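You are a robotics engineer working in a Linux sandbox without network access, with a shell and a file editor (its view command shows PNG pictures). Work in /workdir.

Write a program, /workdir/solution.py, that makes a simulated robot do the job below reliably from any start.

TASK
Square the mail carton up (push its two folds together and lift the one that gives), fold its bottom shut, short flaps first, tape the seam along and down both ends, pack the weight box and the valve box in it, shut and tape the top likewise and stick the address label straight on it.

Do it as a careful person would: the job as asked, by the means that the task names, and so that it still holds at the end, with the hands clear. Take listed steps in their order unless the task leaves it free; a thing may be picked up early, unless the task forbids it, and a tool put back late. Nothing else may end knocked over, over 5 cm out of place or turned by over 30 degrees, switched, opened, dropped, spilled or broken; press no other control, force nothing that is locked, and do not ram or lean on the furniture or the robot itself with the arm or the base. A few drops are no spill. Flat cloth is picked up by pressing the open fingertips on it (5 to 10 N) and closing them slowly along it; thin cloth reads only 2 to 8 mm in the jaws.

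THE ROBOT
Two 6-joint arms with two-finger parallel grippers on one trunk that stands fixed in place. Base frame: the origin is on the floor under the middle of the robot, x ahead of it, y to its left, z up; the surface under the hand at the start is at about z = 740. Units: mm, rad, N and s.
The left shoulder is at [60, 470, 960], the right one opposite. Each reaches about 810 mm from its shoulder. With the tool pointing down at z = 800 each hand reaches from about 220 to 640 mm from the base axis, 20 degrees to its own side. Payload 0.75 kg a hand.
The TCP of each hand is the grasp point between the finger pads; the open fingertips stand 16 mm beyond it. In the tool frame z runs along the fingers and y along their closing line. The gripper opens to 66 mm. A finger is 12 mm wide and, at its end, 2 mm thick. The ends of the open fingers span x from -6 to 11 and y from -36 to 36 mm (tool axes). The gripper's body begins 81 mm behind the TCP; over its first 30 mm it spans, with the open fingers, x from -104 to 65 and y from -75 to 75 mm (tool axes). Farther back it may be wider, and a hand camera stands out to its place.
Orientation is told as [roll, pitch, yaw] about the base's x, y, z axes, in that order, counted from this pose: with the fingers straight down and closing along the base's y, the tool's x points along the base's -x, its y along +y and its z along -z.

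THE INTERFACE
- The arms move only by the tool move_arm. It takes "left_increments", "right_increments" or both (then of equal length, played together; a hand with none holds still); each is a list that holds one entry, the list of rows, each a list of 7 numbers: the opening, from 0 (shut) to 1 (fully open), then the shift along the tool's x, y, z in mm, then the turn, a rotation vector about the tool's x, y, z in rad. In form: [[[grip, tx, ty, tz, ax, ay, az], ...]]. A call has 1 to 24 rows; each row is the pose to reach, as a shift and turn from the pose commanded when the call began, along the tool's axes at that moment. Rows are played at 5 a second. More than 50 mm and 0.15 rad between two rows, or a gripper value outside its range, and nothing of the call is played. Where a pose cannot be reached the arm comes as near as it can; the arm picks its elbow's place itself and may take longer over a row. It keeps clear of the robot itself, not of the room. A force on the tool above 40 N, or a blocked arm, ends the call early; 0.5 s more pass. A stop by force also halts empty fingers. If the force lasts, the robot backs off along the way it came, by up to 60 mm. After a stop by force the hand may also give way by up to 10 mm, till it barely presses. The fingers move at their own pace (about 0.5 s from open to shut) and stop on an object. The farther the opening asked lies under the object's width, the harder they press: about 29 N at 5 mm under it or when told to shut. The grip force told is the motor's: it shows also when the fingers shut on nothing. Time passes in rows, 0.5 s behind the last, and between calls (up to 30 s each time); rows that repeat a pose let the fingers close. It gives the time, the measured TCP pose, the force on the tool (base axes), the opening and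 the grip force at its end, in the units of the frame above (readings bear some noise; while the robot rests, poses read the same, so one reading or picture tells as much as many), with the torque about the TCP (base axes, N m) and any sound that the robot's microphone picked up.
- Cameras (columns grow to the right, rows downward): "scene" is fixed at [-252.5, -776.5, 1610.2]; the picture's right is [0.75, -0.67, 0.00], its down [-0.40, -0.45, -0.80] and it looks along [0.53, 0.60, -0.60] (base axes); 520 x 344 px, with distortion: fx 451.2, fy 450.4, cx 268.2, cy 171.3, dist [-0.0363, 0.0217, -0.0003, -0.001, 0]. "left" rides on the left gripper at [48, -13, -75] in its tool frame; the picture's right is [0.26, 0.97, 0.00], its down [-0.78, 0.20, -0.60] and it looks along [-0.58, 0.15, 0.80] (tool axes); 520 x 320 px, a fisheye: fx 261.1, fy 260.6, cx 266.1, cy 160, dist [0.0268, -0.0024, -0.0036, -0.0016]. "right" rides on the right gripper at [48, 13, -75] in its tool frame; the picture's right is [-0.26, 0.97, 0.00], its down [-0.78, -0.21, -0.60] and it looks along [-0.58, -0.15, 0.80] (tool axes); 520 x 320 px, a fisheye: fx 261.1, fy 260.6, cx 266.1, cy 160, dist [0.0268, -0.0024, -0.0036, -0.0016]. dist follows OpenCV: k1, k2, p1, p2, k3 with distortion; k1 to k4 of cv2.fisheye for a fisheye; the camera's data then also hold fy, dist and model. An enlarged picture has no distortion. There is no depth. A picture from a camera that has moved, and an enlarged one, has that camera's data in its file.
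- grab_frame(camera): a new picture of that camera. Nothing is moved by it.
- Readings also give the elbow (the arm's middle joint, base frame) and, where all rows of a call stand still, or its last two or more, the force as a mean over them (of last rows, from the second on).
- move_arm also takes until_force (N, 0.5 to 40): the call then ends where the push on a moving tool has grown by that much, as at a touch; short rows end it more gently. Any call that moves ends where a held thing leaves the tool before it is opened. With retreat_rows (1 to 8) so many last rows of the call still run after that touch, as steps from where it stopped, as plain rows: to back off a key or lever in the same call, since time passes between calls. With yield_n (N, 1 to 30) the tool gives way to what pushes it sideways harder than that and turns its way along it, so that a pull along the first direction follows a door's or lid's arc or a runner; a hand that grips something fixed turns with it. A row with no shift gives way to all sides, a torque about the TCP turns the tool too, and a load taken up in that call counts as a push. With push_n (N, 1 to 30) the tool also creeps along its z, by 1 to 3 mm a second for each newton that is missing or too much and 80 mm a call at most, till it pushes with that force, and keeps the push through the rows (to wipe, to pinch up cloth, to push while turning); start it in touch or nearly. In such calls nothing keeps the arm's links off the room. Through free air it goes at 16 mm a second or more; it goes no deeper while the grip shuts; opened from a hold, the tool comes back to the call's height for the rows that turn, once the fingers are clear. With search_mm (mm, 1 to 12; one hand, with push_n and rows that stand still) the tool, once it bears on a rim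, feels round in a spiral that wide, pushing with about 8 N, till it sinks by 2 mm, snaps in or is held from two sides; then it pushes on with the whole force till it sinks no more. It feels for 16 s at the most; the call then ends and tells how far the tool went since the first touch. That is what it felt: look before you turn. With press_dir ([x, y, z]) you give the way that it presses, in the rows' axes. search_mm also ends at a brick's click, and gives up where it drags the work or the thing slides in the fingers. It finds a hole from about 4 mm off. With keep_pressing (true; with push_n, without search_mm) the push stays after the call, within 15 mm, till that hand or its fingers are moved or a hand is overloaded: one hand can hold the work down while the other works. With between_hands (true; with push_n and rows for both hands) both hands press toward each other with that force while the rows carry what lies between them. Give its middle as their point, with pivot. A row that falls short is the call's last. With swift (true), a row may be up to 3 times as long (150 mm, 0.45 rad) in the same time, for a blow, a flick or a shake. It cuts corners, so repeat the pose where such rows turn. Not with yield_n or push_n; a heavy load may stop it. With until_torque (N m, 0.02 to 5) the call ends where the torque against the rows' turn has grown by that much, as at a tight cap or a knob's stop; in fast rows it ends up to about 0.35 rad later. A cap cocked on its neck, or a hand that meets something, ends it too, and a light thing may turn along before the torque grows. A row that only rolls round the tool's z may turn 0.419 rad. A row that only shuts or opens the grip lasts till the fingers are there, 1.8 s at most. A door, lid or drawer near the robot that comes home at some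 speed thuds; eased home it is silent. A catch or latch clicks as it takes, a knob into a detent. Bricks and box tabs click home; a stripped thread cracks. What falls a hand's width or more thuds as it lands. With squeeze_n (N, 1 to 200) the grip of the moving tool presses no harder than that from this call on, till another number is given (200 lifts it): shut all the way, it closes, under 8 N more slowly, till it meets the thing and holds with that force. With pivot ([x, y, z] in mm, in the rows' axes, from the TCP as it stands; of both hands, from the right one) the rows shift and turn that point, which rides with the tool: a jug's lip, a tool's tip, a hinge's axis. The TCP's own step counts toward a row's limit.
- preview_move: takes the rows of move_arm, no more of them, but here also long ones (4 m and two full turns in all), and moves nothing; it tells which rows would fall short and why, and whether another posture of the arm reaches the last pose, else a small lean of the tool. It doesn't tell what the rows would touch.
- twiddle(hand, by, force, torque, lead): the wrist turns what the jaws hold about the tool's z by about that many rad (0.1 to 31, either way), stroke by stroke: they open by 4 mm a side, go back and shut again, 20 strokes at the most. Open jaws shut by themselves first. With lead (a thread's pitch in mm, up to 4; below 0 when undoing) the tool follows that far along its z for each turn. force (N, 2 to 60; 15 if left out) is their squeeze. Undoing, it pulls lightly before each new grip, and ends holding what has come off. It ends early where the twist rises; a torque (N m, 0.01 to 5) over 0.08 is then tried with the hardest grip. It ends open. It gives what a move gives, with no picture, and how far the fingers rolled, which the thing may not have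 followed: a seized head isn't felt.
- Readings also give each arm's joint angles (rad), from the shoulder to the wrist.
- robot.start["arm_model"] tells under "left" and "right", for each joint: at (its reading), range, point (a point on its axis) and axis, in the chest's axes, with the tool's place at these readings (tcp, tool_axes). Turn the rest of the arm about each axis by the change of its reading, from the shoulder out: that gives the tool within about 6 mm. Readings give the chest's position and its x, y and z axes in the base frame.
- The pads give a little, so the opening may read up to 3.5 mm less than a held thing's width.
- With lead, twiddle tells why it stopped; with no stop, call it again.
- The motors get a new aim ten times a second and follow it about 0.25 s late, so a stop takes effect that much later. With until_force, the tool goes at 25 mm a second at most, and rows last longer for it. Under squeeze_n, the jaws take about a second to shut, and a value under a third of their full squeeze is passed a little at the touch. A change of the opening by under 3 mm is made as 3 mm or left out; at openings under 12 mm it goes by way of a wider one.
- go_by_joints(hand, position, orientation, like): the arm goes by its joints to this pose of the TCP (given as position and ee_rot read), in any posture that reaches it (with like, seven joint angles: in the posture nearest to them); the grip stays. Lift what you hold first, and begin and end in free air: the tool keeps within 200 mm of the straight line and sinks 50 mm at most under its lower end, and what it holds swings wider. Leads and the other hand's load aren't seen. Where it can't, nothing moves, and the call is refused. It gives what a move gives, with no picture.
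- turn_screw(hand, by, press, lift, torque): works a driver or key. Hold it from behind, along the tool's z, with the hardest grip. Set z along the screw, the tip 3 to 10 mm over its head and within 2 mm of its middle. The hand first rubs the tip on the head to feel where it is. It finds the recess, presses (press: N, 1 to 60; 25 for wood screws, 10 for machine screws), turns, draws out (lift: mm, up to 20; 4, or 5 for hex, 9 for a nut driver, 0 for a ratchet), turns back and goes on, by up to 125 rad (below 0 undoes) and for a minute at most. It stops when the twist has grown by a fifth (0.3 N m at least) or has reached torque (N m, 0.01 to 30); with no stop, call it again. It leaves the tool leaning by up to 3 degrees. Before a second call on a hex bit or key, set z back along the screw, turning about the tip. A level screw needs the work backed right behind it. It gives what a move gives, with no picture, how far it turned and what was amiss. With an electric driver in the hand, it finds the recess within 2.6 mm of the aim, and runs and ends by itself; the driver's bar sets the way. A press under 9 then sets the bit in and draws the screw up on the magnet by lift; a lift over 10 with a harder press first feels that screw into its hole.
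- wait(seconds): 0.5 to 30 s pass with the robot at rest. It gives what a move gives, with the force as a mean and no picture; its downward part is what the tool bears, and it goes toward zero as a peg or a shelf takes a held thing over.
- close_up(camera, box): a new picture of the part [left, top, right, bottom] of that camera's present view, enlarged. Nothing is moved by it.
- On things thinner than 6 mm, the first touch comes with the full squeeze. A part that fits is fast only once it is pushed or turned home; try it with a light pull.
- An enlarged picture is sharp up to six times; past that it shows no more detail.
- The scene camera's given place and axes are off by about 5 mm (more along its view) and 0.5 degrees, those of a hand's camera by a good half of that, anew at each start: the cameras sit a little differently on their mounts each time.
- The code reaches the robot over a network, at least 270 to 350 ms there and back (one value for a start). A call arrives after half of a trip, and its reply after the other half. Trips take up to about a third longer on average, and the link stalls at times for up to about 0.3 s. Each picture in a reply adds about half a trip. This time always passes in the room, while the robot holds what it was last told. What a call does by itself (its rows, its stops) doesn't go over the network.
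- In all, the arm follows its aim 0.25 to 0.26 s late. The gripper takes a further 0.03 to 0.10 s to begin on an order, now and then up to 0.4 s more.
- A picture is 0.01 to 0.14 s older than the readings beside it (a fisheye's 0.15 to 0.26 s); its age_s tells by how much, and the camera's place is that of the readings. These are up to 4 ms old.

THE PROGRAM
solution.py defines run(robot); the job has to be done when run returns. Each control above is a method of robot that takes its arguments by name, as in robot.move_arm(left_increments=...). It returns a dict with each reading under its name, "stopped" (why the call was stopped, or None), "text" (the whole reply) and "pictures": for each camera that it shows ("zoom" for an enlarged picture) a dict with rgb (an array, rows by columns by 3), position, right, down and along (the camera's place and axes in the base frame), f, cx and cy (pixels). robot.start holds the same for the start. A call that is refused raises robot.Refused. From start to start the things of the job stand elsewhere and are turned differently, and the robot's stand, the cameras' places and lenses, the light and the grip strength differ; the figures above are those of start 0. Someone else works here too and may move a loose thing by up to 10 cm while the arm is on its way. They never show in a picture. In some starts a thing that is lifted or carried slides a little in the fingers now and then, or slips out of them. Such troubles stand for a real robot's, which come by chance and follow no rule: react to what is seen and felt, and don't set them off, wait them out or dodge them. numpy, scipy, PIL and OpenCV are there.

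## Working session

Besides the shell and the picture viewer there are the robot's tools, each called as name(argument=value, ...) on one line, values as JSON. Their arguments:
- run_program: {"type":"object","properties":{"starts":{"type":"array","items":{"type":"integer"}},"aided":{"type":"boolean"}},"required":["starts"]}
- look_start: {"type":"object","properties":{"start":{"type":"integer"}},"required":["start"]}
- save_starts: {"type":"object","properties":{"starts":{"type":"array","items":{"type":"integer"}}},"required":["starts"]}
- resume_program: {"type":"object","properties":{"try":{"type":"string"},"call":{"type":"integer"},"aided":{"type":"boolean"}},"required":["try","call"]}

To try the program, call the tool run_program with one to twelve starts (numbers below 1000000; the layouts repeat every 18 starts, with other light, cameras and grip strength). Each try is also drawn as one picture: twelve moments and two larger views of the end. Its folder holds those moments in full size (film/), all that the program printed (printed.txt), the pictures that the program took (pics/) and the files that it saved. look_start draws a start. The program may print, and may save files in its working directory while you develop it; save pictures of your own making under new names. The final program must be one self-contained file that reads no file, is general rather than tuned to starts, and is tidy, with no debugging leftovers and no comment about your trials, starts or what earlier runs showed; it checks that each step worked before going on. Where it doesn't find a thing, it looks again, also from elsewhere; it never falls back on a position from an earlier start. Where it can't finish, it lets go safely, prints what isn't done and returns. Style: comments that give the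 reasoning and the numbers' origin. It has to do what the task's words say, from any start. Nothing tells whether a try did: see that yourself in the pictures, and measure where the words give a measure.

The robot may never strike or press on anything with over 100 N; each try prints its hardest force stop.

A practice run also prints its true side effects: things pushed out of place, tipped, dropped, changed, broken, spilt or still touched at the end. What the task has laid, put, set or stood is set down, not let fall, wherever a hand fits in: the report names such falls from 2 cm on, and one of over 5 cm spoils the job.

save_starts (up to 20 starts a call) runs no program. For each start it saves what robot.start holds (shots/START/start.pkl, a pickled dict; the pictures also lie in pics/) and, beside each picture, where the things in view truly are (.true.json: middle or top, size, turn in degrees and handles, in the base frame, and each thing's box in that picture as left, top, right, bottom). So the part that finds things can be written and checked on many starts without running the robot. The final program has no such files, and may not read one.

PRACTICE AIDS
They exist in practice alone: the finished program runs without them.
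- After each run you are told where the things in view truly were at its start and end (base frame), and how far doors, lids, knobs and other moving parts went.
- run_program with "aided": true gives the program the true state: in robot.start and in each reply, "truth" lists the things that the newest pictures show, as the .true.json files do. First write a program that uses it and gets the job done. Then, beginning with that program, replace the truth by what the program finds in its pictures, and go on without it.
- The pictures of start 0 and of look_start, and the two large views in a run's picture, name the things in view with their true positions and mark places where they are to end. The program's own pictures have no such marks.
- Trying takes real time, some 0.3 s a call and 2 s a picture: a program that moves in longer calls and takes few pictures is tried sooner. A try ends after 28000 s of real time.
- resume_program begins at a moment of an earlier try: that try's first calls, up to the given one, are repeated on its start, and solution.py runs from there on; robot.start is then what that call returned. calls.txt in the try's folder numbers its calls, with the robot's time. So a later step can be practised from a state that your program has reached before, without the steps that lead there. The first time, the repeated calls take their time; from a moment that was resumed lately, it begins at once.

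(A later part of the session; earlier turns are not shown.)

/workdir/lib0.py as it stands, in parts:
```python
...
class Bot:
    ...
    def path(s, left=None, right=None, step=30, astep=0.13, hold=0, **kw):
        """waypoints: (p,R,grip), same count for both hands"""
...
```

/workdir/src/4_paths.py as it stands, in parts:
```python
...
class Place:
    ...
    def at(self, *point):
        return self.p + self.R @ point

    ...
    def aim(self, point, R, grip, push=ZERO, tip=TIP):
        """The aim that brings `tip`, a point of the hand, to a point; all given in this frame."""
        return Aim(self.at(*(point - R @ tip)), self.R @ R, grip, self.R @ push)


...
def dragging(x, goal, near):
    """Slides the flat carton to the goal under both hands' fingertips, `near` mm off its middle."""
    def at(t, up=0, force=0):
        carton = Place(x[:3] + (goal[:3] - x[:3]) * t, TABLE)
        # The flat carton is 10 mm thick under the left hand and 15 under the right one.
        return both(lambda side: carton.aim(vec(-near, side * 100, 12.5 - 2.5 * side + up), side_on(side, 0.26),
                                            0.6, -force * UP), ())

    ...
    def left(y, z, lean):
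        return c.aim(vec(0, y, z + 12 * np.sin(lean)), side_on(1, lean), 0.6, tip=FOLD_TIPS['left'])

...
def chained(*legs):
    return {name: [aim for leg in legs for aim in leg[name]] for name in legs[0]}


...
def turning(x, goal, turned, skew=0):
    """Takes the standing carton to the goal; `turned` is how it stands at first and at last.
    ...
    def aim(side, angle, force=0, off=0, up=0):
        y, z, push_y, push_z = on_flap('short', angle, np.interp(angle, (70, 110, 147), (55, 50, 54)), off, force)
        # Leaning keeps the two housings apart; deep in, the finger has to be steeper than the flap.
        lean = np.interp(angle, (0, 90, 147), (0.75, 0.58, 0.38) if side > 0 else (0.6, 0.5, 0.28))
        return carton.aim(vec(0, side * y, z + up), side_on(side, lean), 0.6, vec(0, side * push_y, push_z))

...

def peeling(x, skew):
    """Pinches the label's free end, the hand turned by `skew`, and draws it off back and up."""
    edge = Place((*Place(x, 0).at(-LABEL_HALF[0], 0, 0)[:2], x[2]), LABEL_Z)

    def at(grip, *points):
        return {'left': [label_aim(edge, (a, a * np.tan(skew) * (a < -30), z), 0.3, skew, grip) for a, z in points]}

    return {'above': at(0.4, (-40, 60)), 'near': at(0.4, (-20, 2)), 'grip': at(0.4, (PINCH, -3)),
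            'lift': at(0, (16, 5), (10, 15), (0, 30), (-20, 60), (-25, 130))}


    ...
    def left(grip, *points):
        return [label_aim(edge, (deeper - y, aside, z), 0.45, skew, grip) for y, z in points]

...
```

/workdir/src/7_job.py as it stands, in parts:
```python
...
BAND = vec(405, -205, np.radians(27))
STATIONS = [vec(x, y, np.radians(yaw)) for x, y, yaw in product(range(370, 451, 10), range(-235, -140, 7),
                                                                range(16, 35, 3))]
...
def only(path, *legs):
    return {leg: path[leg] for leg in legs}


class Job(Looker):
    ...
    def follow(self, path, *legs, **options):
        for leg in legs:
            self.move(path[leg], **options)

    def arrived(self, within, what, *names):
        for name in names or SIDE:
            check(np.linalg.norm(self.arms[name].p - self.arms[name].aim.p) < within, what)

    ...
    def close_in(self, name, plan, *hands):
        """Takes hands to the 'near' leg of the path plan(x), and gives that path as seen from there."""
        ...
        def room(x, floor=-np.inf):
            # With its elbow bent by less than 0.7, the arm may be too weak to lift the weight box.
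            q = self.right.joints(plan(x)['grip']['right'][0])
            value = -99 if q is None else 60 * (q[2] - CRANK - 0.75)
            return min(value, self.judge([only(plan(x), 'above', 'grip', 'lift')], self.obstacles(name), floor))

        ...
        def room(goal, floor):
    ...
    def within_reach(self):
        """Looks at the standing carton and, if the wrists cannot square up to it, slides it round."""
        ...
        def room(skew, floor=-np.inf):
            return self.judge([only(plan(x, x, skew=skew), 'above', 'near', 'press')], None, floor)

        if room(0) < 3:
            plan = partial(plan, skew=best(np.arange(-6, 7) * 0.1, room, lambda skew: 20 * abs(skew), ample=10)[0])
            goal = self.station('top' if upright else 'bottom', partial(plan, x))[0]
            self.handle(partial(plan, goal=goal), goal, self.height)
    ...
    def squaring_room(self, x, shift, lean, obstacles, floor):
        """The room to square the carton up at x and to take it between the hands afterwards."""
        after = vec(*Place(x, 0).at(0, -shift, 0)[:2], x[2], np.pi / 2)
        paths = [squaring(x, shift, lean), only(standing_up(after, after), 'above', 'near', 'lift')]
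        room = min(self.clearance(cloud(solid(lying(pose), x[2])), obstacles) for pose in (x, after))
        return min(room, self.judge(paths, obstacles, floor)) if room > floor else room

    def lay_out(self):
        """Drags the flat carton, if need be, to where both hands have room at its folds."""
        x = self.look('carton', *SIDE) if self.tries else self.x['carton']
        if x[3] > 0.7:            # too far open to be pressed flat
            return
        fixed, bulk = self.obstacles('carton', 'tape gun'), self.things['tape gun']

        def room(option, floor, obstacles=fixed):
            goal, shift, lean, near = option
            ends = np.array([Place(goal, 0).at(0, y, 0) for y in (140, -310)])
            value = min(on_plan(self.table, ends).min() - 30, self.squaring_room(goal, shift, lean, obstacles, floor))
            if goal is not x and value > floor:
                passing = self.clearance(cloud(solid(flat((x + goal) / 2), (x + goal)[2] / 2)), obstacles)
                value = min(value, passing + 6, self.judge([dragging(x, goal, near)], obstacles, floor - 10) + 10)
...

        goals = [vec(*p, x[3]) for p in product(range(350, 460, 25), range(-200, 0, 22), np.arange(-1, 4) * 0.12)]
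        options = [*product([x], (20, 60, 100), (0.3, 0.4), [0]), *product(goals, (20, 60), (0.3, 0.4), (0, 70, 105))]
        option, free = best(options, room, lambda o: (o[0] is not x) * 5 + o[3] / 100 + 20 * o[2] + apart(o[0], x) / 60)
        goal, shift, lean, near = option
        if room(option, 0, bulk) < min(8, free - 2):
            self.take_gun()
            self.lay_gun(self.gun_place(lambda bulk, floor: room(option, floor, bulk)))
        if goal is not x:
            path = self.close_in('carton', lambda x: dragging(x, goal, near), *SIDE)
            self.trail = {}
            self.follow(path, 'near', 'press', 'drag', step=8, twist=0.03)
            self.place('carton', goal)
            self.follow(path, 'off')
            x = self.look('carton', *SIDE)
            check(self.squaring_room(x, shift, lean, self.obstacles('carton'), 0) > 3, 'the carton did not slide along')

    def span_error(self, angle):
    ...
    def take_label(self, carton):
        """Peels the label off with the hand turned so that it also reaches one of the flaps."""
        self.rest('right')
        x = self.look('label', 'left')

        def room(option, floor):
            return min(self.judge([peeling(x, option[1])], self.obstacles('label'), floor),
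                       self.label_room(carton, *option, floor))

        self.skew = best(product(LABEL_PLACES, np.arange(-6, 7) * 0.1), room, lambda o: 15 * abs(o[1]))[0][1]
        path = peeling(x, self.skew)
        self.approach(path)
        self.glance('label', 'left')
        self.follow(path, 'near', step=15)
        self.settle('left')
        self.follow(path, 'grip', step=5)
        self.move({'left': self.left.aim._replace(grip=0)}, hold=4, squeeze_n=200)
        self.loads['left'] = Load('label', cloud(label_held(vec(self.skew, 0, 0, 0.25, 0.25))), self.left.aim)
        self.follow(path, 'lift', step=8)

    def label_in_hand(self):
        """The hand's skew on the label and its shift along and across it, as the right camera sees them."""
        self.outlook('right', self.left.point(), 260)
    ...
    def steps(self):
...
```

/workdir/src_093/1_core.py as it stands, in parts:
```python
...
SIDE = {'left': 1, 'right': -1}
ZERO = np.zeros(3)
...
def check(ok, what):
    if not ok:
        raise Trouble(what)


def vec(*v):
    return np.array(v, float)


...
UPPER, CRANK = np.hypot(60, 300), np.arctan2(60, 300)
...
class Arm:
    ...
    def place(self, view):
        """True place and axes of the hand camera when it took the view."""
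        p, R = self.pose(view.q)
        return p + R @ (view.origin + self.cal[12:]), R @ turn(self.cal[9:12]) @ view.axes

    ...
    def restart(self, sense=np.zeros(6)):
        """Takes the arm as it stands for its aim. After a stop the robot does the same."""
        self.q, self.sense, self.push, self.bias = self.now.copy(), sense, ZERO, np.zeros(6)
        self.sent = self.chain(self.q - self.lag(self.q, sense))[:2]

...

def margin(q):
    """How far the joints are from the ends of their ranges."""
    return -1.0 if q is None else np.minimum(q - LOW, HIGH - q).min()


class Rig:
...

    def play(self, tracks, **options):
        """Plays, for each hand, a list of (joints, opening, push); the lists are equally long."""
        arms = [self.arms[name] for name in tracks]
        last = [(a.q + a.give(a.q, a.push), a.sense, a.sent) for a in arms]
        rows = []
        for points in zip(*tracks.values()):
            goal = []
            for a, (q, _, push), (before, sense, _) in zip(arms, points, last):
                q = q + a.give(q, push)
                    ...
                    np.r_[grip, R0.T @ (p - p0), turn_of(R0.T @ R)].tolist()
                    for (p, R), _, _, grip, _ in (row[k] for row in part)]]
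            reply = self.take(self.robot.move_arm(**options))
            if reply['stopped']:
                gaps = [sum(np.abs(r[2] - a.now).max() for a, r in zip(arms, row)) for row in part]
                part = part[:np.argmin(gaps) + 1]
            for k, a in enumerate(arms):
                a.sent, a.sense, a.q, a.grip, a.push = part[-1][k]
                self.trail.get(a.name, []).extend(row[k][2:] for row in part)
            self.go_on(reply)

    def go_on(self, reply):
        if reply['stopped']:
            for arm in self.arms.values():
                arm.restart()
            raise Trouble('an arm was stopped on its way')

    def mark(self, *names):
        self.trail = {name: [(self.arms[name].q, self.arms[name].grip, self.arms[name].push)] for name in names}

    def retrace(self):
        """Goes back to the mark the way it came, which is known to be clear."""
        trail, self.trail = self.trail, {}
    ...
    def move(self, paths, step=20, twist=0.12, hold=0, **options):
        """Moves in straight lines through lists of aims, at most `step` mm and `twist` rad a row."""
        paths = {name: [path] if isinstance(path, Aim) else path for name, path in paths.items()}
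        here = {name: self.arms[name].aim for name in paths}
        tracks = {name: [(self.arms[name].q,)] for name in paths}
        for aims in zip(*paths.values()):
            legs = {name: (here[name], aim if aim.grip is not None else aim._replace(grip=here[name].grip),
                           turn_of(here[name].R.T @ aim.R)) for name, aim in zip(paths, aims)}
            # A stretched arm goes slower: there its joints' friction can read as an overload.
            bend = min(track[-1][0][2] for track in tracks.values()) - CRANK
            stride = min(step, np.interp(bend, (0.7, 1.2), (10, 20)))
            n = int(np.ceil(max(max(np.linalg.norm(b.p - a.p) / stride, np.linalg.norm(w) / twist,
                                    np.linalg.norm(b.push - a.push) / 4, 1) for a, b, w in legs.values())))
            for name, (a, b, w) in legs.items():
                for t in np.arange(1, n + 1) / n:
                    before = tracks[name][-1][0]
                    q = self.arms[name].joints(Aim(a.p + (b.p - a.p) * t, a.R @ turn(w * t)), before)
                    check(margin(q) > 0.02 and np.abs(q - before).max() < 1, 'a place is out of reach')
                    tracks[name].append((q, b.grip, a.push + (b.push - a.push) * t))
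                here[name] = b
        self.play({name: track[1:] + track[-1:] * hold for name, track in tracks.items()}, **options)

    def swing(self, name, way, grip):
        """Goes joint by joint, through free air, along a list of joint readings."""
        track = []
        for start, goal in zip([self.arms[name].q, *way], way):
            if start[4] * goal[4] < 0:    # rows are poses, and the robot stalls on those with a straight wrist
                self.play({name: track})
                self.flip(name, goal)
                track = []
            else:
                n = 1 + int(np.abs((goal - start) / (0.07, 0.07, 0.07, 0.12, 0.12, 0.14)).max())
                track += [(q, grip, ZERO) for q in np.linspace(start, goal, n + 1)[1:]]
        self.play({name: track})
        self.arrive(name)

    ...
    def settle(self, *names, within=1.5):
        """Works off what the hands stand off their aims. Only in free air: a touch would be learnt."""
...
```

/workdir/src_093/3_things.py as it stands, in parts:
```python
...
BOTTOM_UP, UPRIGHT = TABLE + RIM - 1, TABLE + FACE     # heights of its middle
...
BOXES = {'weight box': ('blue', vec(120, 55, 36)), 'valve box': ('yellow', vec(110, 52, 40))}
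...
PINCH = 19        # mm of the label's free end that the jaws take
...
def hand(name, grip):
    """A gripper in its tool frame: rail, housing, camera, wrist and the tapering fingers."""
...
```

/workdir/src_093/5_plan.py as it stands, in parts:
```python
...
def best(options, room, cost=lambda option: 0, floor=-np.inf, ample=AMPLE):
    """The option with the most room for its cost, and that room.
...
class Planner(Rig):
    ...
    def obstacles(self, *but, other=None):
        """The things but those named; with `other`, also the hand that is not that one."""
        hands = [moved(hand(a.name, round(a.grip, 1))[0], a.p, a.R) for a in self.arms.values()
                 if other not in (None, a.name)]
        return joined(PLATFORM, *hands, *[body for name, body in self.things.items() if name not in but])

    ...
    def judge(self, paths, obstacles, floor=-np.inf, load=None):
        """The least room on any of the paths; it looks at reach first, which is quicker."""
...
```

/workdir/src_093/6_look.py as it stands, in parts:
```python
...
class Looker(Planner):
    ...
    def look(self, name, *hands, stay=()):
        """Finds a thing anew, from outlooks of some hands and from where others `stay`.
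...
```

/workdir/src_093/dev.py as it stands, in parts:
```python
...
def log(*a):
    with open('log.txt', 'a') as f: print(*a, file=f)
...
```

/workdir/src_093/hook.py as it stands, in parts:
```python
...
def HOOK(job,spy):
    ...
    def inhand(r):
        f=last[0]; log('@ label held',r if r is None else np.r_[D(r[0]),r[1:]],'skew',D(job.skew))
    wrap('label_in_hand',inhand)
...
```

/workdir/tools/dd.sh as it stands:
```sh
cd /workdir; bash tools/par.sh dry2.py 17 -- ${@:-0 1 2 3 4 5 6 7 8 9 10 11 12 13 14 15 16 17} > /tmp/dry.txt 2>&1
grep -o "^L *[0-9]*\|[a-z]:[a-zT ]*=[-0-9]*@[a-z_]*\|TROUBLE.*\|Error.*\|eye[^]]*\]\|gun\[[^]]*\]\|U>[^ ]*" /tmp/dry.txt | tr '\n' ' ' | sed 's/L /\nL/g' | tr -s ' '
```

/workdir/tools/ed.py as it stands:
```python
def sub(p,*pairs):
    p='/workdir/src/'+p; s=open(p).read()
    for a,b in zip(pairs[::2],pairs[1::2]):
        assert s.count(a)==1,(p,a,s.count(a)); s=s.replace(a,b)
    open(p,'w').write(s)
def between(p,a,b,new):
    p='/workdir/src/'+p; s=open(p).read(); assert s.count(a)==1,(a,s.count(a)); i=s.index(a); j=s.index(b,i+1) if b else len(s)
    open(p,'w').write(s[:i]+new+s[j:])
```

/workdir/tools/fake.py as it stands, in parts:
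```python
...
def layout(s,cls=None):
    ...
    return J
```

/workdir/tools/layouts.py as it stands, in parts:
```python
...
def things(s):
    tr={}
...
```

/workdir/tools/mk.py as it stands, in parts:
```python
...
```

```bash
cd /workdir && python3 - <<'E'
import sys; sys.path.insert(0,'tools')
from ed import *
sub('1_core.py','def play(self, tracks, **options):','def play(self, tracks, again=4, **options):',
'''                self.trail.get(a.name, []).extend(row[k][2:] for row in part)
            self.go_on(reply)
''','''                self.trail.get(a.name, []).extend(row[k][2:] for row in part)
            if again and 'force' in (reply['stopped'] or '') and any(stretched(a.now) for a in arms):
                return self.take_up({a.name: [row[k][2:] for row in rows[first + len(part) - 1:]]
                                     for k, a in enumerate(arms)}, again - 1)
            self.go_on(reply)

    def take_up(self, tracks, again):
        """Plays the rest of the tracks after a stop, which has also ended the other hand's push."""
        rows = max(map(len, tracks.values()))
        tracks = {name: tracks.get(name, [(a.q, a.grip, a.push)] * rows) for name, a in self.arms.items()}
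        for arm in self.arms.values():
            arm.restart()
        self.play(tracks, again)
''',
'''            # A stretched arm goes slower: there its joints' friction can read as an overload.
            bend = min(track[-1][0][2] for track in tracks.values()) - CRANK
''','''            bend = min(track[-1][0][2] for track in tracks.values()) - CRANK      # a stretched arm goes slower
''',
'''                track += [(q, grip, ZERO) for q in np.linspace(start, goal, n + 1)[1:]]
''','''                track += [(q, grip, ZERO) for i, q in enumerate(np.linspace(start, goal, 2 * n + 1)[1:])
                          if i % 2 or stretched(q)]
''',
'''def margin(q):''','''def stretched(q):
    """Whether the elbow is so nearly straight that the joints' friction can read as 40 N at the hand."""
    return q[2] - CRANK < 0.85


def margin(q):''')
E
sed -n 76,93p src/3_things.py; grep -h "label held" runs/08[789]_*/log.txt runs/090_*/log.txt | sed 's/@ label held//; s/skew//' | awk '{$NF=sprintf("%.0f;",$NF); printf "%s",$0}'; grep "take_label" runs/089_start75/log.txt | tail -5 | cut -c1-120
```

```text
LABEL_Z = TABLE + 75          # height of the label on its feeder
LABEL_HALF = vec(57, 38, 0.3)


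def label(x, z=LABEL_Z):
    """The label, whose white blooms by 1 mm; its x points from the free end into the feeder."""
    return shape([(ZERO, EYE, LABEL_HALF + (1, 1, 0))], vec(x[0], x[1], z - 1), rz(x[2]), 'white')


PINCH = 19        # mm of the label's free end that the jaws take


def pinching(skew):
    """Axes of a hand that pinches the label, in the label's frame."""
    return rz(skew) @ rx(-np.pi / 2) @ ry(np.pi / 2)


[-17.3 -1.3 -3. ] -17;[6.1 1.6 3.4] 6;[ 6.2 1. -2.1] 6;[ 5.3 -1. 6. ] 6;[-5.6 0.4 -2.8] -6;[-27.8 -1.5 -1.5] -29;[28.2 -1.5 -0.9] 29;[-5.2 0.5 -3.4] -6;[ 9.8 -2.7 0.5] 11;[ 5.4 -3.1 0.3] 6;[ 5.3 -0.8 -1.9] 6;[-5. -1.9 -3.1] -6;[-4.9 -1. -0.8] -6;[ 5.5 -1.3 5. ] 6;[ 4.9 -2.7 0.9] 6;[-11.2 -0.5 0.1] -11;[-5.3 -0.2 1.7] -6;[29. 1. 0.4] 29;[-5. -1.8 2.7] -6;[-5.7 -1.3 -2.7] -6;[ 6. 1.3 -3.7] 6;[ 5.5 -2.5 4.4] 6;[-5.4 -2.4 -2.2] -6;[5.7 1.2 2.1] 6;[-17.3 -2.3 -1.9] -17;[-34. -3.7 -4.2] -34;[10.8 1.4 0.4] 11;[35.2 -0.1 -0.6] 34;[ 5.4 -0.6 5.3] 6;[35.3 -0.1 -0.9] 34;[ 6.3 -0.1 -4.2] 6;[-10.5 -0.4 0.6] -11;[-6.3 -1.3 1.9] -6;[ 6.3 -0.1 -3.4] 6;[-4.8 -2.3 0.1] -6;[-28.4 -3.1 -2.4] -29;545 1306 stick_label:537/take_label:513 l[421 130 820] e[-1 -1 -2] F[2 -5 -7] g26.0
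546 1308 stick_label:537/take_label:513 l[421 130 822] e[0 -1 0] F[3 -6 -8] g26.0
547 1310 take_label:514/follow:32 l[461 129 817] e[0 -1 1] F[-4 5 5] g26.0
548 1312 stick_label:537/take_label:515 l[462 129 822] e[1 -2 5] F[-11 8 13] g0.2
549 1317 take_label:517/follow:32 l[416 130 949] e[-1 -1 -1] F[0 1 -5] g0.0 | K[402 -206 792] y24 t90 bt90 fb90 ft90 lb9
```

```bash
cd /workdir && python3 - <<'E'
import sys; sys.path.insert(0,'tools')
from ed import *
sub('3_things.py',"PINCH = 19        # mm of the label's free end that the jaws take","PINCH = 15        # mm of the label's free end that the jaws take; the feeder's lip begins at 21")
sub('4_paths.py','''def peeling(x, skew):''','''def peeling(x, skew, pinch=PINCH):''',
''''grip': at(0.4, (PINCH, -3)),
            'lift': at(0, (16, 5), (10, 15), (0, 30), (-20, 60), (-25, 130))}''',''''grip': at(0.4, (pinch, -3)),
            'peel': at(0, (pinch - 3, 5), (pinch - 9, 20)), 'lift': at(0, (-4, 32), (-20, 60), (-25, 130))}''')
sub('7_job.py','''        path = peeling(x, self.skew)
''','''        path = peeling(x, self.skew, PINCH + (0, -3, 2, -5, 4)[self.tries])
''','''        self.settle('left')
        self.follow(path, 'grip', step=5)
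        self.move({'left': self.left.aim._replace(grip=0)}, hold=4, squeeze_n=200)
''','''        self.settle('left')
        self.mark('left')
        self.follow(path, 'grip', step=5, hold=3)
        self.move({'left': self.left.aim._replace(grip=0)}, hold=4, squeeze_n=200)
        self.follow(path, 'peel', step=8)
        self.arrived(8, "the fingers have caught the feeder's lip", 'left')
        self.trail = {}
''')
E
sed -n '/^def labelling/,$p' src/4_paths.py; sed -n '/^def dragging/,/^FOLD_TIPS/p' src/4_paths.py; for f in $(grep -l "did not slide" runs/08[4-9]_*/log.txt runs/090_*/log.txt); do echo $f; sed -n '/===== 2/,/===== 3/p' $f | grep -E "look carton|TROUBLE|lay_out:[0-9]*/follow" | cut -c1-125 | grep -v "^@ look.*s[1-9]" | sed 's/err.*//; s/lay_out:[0-9]*.follow:[0-9]*//' | head -12; done | head -40
```

```text
def labelling(carton, across, skew, deeper=0, aside=0):
    """Lays the label lengthwise on the flap at `across`, its drooping far end first.

    The right hand presses that end and the middle on, the left one lets go, and the right one
    presses the last third. It dabs, since a wipe would drag the carton along.
    """
    far = -LABEL_HALF[0]
    edge = Place((*carton.at(across, far, 0)[:2], carton.yaw - np.pi / 2), carton.p[2] + FACE + 7)

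    def left(grip, *points):
        return [label_aim(edge, (deeper - y, aside, z), 0.45, skew, grip) for y, z in points]

    def right(y, up, force=0):
        return carton.aim(vec(across, far + y, FACE + up), side_on(-1, 0.5), 0.5, -force * UP)

    return {'above': {'left': left(0, (70, 110))},
            'lay': {'left': left(0, (70, 62), (78, 50), (88, 30), (93, 12))},
            'come': {'right': [right(19, 80)]},
            'press': {'right': [right(19, 15), right(19, 0), right(19, 0, 8)]},
            'half': {'left': left(0, (93, 3)), 'right': [right(57, 0, 8)]},
            'open': {'left': left(0.2, (93, 8))},
            'out': {'left': left(0.2, (130, 22), (200, 90))},
            'dab': {'right': [right(57, 0), right(57, 14), right(97, 14), right(97, 0), right(97, 0, 8)]},
            'off': {'right': [right(97, 0), right(97, 60), right(-60, 120)]}}


def dragging(x, goal, near):
    """Slides the flat carton to the goal under both hands' fingertips, `near` mm off its middle."""
    def at(t, up=0, force=0):
        carton = Place(x[:3] + (goal[:3] - x[:3]) * t, TABLE)
        # The flat carton is 10 mm thick under the left hand and 15 under the right one.
        return both(lambda side: carton.aim(vec(-near, side * 100, 12.5 - 2.5 * side + up), side_on(side, 0.26),
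                                            0.6, -force * UP), ())

    gaping = 2 * WIDE * np.sin(x[3])
    return {'above': at(0, 104 + gaping), 'near': at(0, 10 + gaping), 'press': chained(at(0), at(0, force=9)),
            'drag': chained(*[at(t, force=9) for t in (0.25, 0.5, 0.75, 1)]),
            'off': chained(at(1), at(1, 104 + gaping))}


FOLD_TIPS = {'left': vec(-6, 0, 16), 'right': vec(2, -33, 16)}     # fingertip edges in the folds
runs/084_start45/log.txt
@ look carton [378 -242 -1 2] 
@ look carton [377 -243 0 2] 
87 195  l[273 -140 783] e[1 -1 2] F[-7 20 2] g39.6 r[271 -346 786] e[0 0 -1] F[4 3 -5] g40.1
88 197  l[272 -138 763] e[-1 1 -2] F[5 -14 15] g39.4 r[272 -348 770] e[1 -1 -1] F[2 2 13] g40.1 | C[372,
89 200  l[259 -118 763] e[11 6 -2] F[10 -15 3] g39.6 r[298 -329 770] e[0 -3 -1] F[-10 -8 21] g39.4 | C[3
90 204  l[248 -123 874] e[0 0 -1] F[0 2 -5] g39.6 r[299 -327 877] e[1 0 -3] F[1 0 -6] g40.1 | C[378, -20
@ look carton [385 -206 9 2] 
@ TROUBLE the carton did not slide along ['lay_out:266', 'check:-1526'] 
@ look carton [385 -206 9 2] 
@ look carton [384 -205 8 2] 
@ look carton [383 -207 9 2] 
118 252  l[298 -116 782] e[1 -1 1] F[-4 9 1] g39.6 r[331 -319 785] e[1 2 0] F[6 3 -5] g40.1
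runs/085_start46/log.txt
@ look carton [434 -192 -23 2] 
@ look carton [434 -193 -23 2] 
110 274  l[377 -58 782] e[0 -2 1] F[-10 15 1] g39.1 r[297 -249 786] e[0 -1 0] F[6 5 -4] g40.0
111 276  l[376 -57 764] e[-1 0 -2] F[-5 8 12] g39.4 r[296 -250 769] e[-1 -2 -1] F[0 2 11] g40.1 | C[433,
112 281  l[285 -95 764] e[12 7 -1] F[-2 16 13] g38.3 r[320 -304 770] e[-3 0 -1] F[-9 -2 12] g39.6 | C[40
113 285  l[272 -101 875] e[-1 1 0] F[1 0 -4] g39.1 r[322 -307 878] e[0 -2 -2] F[0 -1 -7] g40.0 | C[406, 
@ look carton [407 -182 8 2] 
@ TROUBLE the carton did not slide along ['lay_out:266', 'check:-1527'] 
@ look carton [406 -181 8 1] 
@ look carton [406 -181 8 2] 
@ look carton [406 -182 8 2] 
137 329  l[324 -90 780] e[1 -1 0] F[-6 14 2] g39.6 r[349 -295 785] e[-2 0 0] F[3 2 -4] g39.6
runs/087_start63/log.txt
@ look carton [377 -241 0 2] 
@ look carton [376 -241 -1 2] 
90 207  l[273 -139 787] e[0 -2 5] F[-7 19 2] g39.8 r[271 -345 786] e[1 0 0] F[7 2 -5] g40.0
91 209  l[272 -136 764] e[0 1 -2] F[-5 13 11] g39.9 r[270 -345 770] e[-1 0 -1] F[2 2 10] g39.8 | C[372, 
92 213  l[258 -119 764] e[10 4 -2] F[8 -9 3] g39.9 r[297 -329 769] e[-1 -3 -1] F[-5 -7 12] g39.3 | C[377
93 217  l[249 -123 879] e[0 0 3] F[-1 2 -5] g39.8 r[298 -327 880] e[1 -1 0] F[1 1 -6] g40.0 | C[378, -20
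@ look carton [384 -207 9 2] 
@ TROUBLE the carton did not slide along ['lay_out:267', 'check:-1540'] 
@ look carton [383 -207 9 2] 
@ look carton [383 -207 9 2] 
@ look carton [382 -208 9 2] 
121 266  l[296 -116 784] e[-1 0 3] F[-5 15 0] g41.0 r[331 -323 786] e[1 -1 0] F[7 2 -5] g40.0
runs/088_start64/log.txt
```

```bash
cd /workdir && python3 - <<'E'
import sys; sys.path.insert(0,'tools')
from ed import *
sub('4_paths.py',"left(0, (70, 110))","left(0, (74, 110))","(70, 62), (78, 50), (88, 30), (93, 12)","(74, 62), (82, 50), (92, 30), (97, 12)","left(0, (93, 3))","left(0, (97, 3))","left(0.2, (93, 8))","left(0.2, (97, 8))","(130, 22), (200, 90)","(134, 22), (200, 90)")
sub('7_job.py','''        """Drags the flat carton, if need be, to where both hands have room at its folds."""
        x = self.look('carton', *SIDE) if self.tries else self.x['carton']
        if x[3] > 0.7:            # too far open to be pressed flat
            return
''','''        """The flat carton slips under the fingertips that drag it, so that may take a few strokes."""
        if self.tries:
            self.look('carton', *SIDE)
        if self.x['carton'][3] < 0.7:     # else it is too far open to be pressed flat
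            check(any(self.drag(self.x['carton']) for _ in range(3)), 'the carton did not slide along')

    def drag(self, x):
        """Drags the carton at x, if need be, and tells whether both hands then have room at its folds."""
''','''        if goal is not x:
            path = self.close_in('carton', lambda x: dragging(x, goal, near), *SIDE)
            self.trail = {}
            self.follow(path, 'near', 'press', 'drag', step=8, twist=0.03)
            self.place('carton', goal)
            self.follow(path, 'off')
            x = self.look('carton', *SIDE)
            check(self.squaring_room(x, shift, lean, self.obstacles('carton'), 0) > 3, 'the carton did not slide along')
''','''        if goal is x:
            return True
        path = self.close_in('carton', lambda x: dragging(x, goal, near), *SIDE)
        self.trail = {}
        self.follow(path, 'near', 'press', 'drag', step=8, twist=0.03)
        self.place('carton', goal)
        self.follow(path, 'off')
        return self.squaring_room(self.look('carton', *SIDE), shift, lean, self.obstacles('carton'), 0) > 3
''')
E
cat > src/exp.py <<'E'
def EXP(job,spy):
    global peeling
    c=spy.truth['weight box']['centre'][:2]
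    T={(400,108):(-4,None,0),(445,105):(9,7,(432,-218,48)),(413,220):(0,7,(440,-230,-8)),(448,301):(0,13,(430,-215,47)),(376,64):(-4,None,0),(400,222):(6,11,(425,-215,0))}
    dp,at,g=T[min(T,key=lambda k:np.hypot(*np.subtract(k,c)))]
    p0=peeling
    peeling=lambda x,s,p=PINCH:p0(x,s,p+(dp if not job.tries else 0))
    def disturb():
        if job.tries: return
        x=job.look('carton',*SIDE); G=vec(*g[:2],np.radians(g[2])); G2=G+(0,0,.14*(G[2]>.52)); t=(int(job.height==UPRIGHT),)*2
        def plan(x,s):
            P=turning(G2,x,t,s); a=lambda l,*i:{h:[P[l][h][k] for k in i] for h in SIDE}
            return {'above':a('off',2),'near':a('off',1),'press':chained(a('off',0),P['down']),'lift':P['down'],'turn':chained(a('turn',0),P['lift']),'down':P['lift'],'off':chained(a('press',0),P['near'],P['above'])}
        s,r=best(np.arange(-7,8)*.1,lambda s,f:job.judge([plan(x,s)],None,f),lambda s:20*abs(s),ample=8); log('@ disturb',s,r)
        job.handle(lambda x:plan(x,s),G,job.height)
    S=job.steps()
    if at: S.insert(at,('disturb',disturb))
    job.steps=lambda:S
E
python3 tools/mk.py exp && python3 tools/smoke.py 2>&1 | tail -3; (timeout 560 bash tools/dd.sh 0 3 13 17 | sed 's/eye[^]]*\] //g')
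cat > /tmp/t3.py <<'E'
import sys,time; sys.path.insert(0,'/workdir/tools')
from fake import *
for L,h,X in [(12,BOTTOM_UP,(432,-218,48)),(14,BOTTOM_UP,(440,-230,-8)),(15,UPRIGHT,(430,-215,47)),(5,UPRIGHT,(425,-215,0)),(1,BOTTOM_UP,(470,-260,28)),(1,UPRIGHT,(470,-260,28)),(1,UPRIGHT,(350,-260,28)),(1,BOTTOM_UP,(350,-120,28)),(1,BOTTOM_UP,(430,-215,62))]:
    j=layout(L,Job); j.height=h; x=vec(*X[:2],np.radians(X[2]),0,1.57,1.57,1.57); j.place('carton',x); j.look=lambda *a,**k:j.x['carton']
    for b in BOXES: j.things.pop(b)
    def handle(plan,goal,h): print(' ->',plan.keywords,j.judge([plan(x)],None),j.judge([plan(x)],j.obstacles('carton','tape gun')),end='')
    j.handle=handle; t=time.time(); print(X,end=''); j.within_reach(); print(' %.1fs'%(time.time()-t))
E
python3 /tmp/t3.py | sed 's/np.float64//g; s/array//; s/  */ /g' | cut -c1-190
```

```text
    c=spy.truth['weight box']['centre'][:2]
      ~~~~~~~~~^^^^^^^^^^^^^^
KeyError: 'weight box'

L0 gun[-100 -40] gun[-20 -60] U>420,-193,28 gun[0 0] 
L3 r:slack=4@close_in gun[0 0] r:slack=6@tape U>420,-193,28 gun[0 0] r:slack=6@tape 
L13 l:label=4@take_box l:plat=-4@take_box gun[20 -80] gun[ 20 -100] r:slack=6@tape U>400,-207,25 gun[ 20 -160] gun[20 -60] U>370,-179,16 gun[ 20 -180] gun[0 0] 
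L17 gun[-20 -40] U>420,-193,28 gun[0 0] (432, -218, 48) -> {'turned': (0, 0), 'skew': (-0.4), 'goal': ([ 400. , -207. , 0.4])} 9.600478810167225 9.600478810167225 0.1s
(440, -230, -8) -> {'turned': (0, 0), 'skew': (0.2), 'goal': ([ 400. , -207. , 0.4])} 15.73037478322812 6.5617306663945065 0.1s
(430, -215, 47) -> {'turned': (1, 1), 'skew': (-0.30000000000000004), 'goal': ([ 400. , -207. , 0.4])} 15.88355746751339 15.88355746751339 0.1s
(425, -215, 0) 0.0s
(470, -260, 28) -> {'turned': (0, 0), 'skew': (-0.30000000000000004), 'goal': ([ 400. , -207. , 0.4])} 9.23393297479619 9.23393297479619 0.1s
(470, -260, 28) -> {'turned': (1, 1), 'skew': (-0.2), 'goal': ([ 400. , -207. , 0.3])} 9.93422803469013 9.93422803469013 0.6s
(350, -260, 28) 0.0s
(350, -120, 28) 0.0s
(430, -215, 62) -> {'turned': (0, 0), 'skew': (0.0), 'goal': ([ 400. , -207. , 0.3])} -99 -99 4.5s
```

```bash
cd /workdir && python3 - <<'E'
import sys; sys.path.insert(0,'tools')
from ed import *
sub('7_job.py','''            return self.judge([only(plan(x, x, skew=skew), 'above', 'near', 'press')], None, floor)

        if room(0) < 3:
            plan = partial(plan, skew=best(np.arange(-6, 7) * 0.1, room, lambda skew: 20 * abs(skew), ample=10)[0])
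''','''            return self.judge([plan(x, HANDY, skew=skew)], None, floor)

        skew, free = best(np.arange(-8, 9) * 0.1, room, lambda skew: 20 * abs(skew), ample=10)
        if room(0) < min(3, free - 3):
            plan = partial(plan, skew=skew)
''','''STATIONS = [''','''HANDY = vec(400, -207, np.radians(22))        # where both wrists have the most play with the carton between them
STATIONS = [''')
E
python3 tools/mk.py; python3 /tmp/t3.py | sed 's/np.float64//g; s/array//; s/  */ /g' | cut -c1-190;  python3 tools/smoke.py 2>&1 | tail -2; (timeout 500 bash tools/dd.sh | sed 's/eye[^]]*\] //g; s/gun\[[^]]*\] //g'); python3 tools/mk.py exp
```

```text
(432, -218, 48) -> {'turned': (0, 0), 'skew': (-0.4), 'goal': ([ 400. , -207. , 0.4])} 9.600478810167225 9.600478810167225 0.1s
(440, -230, -8) -> {'turned': (0, 0), 'skew': (0.2), 'goal': ([ 400. , -207. , 0.4])} 15.73037478322812 6.5617306663945065 0.1s
(430, -215, 47) -> {'turned': (1, 1), 'skew': (-0.30000000000000004), 'goal': ([ 400. , -207. , 0.4])} 15.88355746751339 15.88355746751339 0.1s
(425, -215, 0) -> {'turned': (1, 1), 'skew': (0.4), 'goal': ([ 410. , -207. , 0.4])} 19.715447229769616 19.715447229769616 0.1s
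(470, -260, 28) -> {'turned': (0, 0), 'skew': (-0.30000000000000004), 'goal': ([ 400. , -207. , 0.4])} 9.23393297479619 9.23393297479619 0.1s
(470, -260, 28) -> {'turned': (1, 1), 'skew': (-0.1), 'goal': ([ 400. , -207. , 0.4])} 2.722323845640387 2.722323845640387 0.3s
(350, -260, 28) 0.0s
(350, -120, 28) 0.0s
(430, -215, 62) -> {'turned': (0, 0), 'skew': (-0.8), 'goal': ([ 400. , -207. , 0.4])} 10.513344394042281 10.513344394042281 0.1s
Trouble: first call move_arm.
===== END

L0 U>420,-193,28 
L1 r:slack=4@tape U>420,-193,28 r:slack=5@tape 
L2 r:slack=5@close_in U>410,-193,28 
L3 r:slack=4@close_in r:slack=6@tape U>420,-193,28 r:slack=6@tape 
L4 U>400,-200,25 
L5 r:slack=4@tape U>400,-207,25 
L6 U>420,-193,28 
L7 r:slack=2@handle r:slack=4@tape U>420,-193,28 
L8 r:slack=5@tape U>420,-193,28 
L9 l:slack=4@close_in l:plat=-2@drag U>380,-214,22 
L10 U>410,-193,28 
L11 U>420,-193,28 
L12 r:slack=5@tape U>420,-186,28 r:slack=5@tape 
L13 l:label=4@take_box l:plat=-4@take_box r:slack=6@tape U>400,-207,25 U>370,-179,16 
L14 r:slack=5@tape U>410,-200,28 
L15 U>400,-207,25 
L16 r:slack=5@tape U>420,-193,28 
L17 U>420,-193,28 
```

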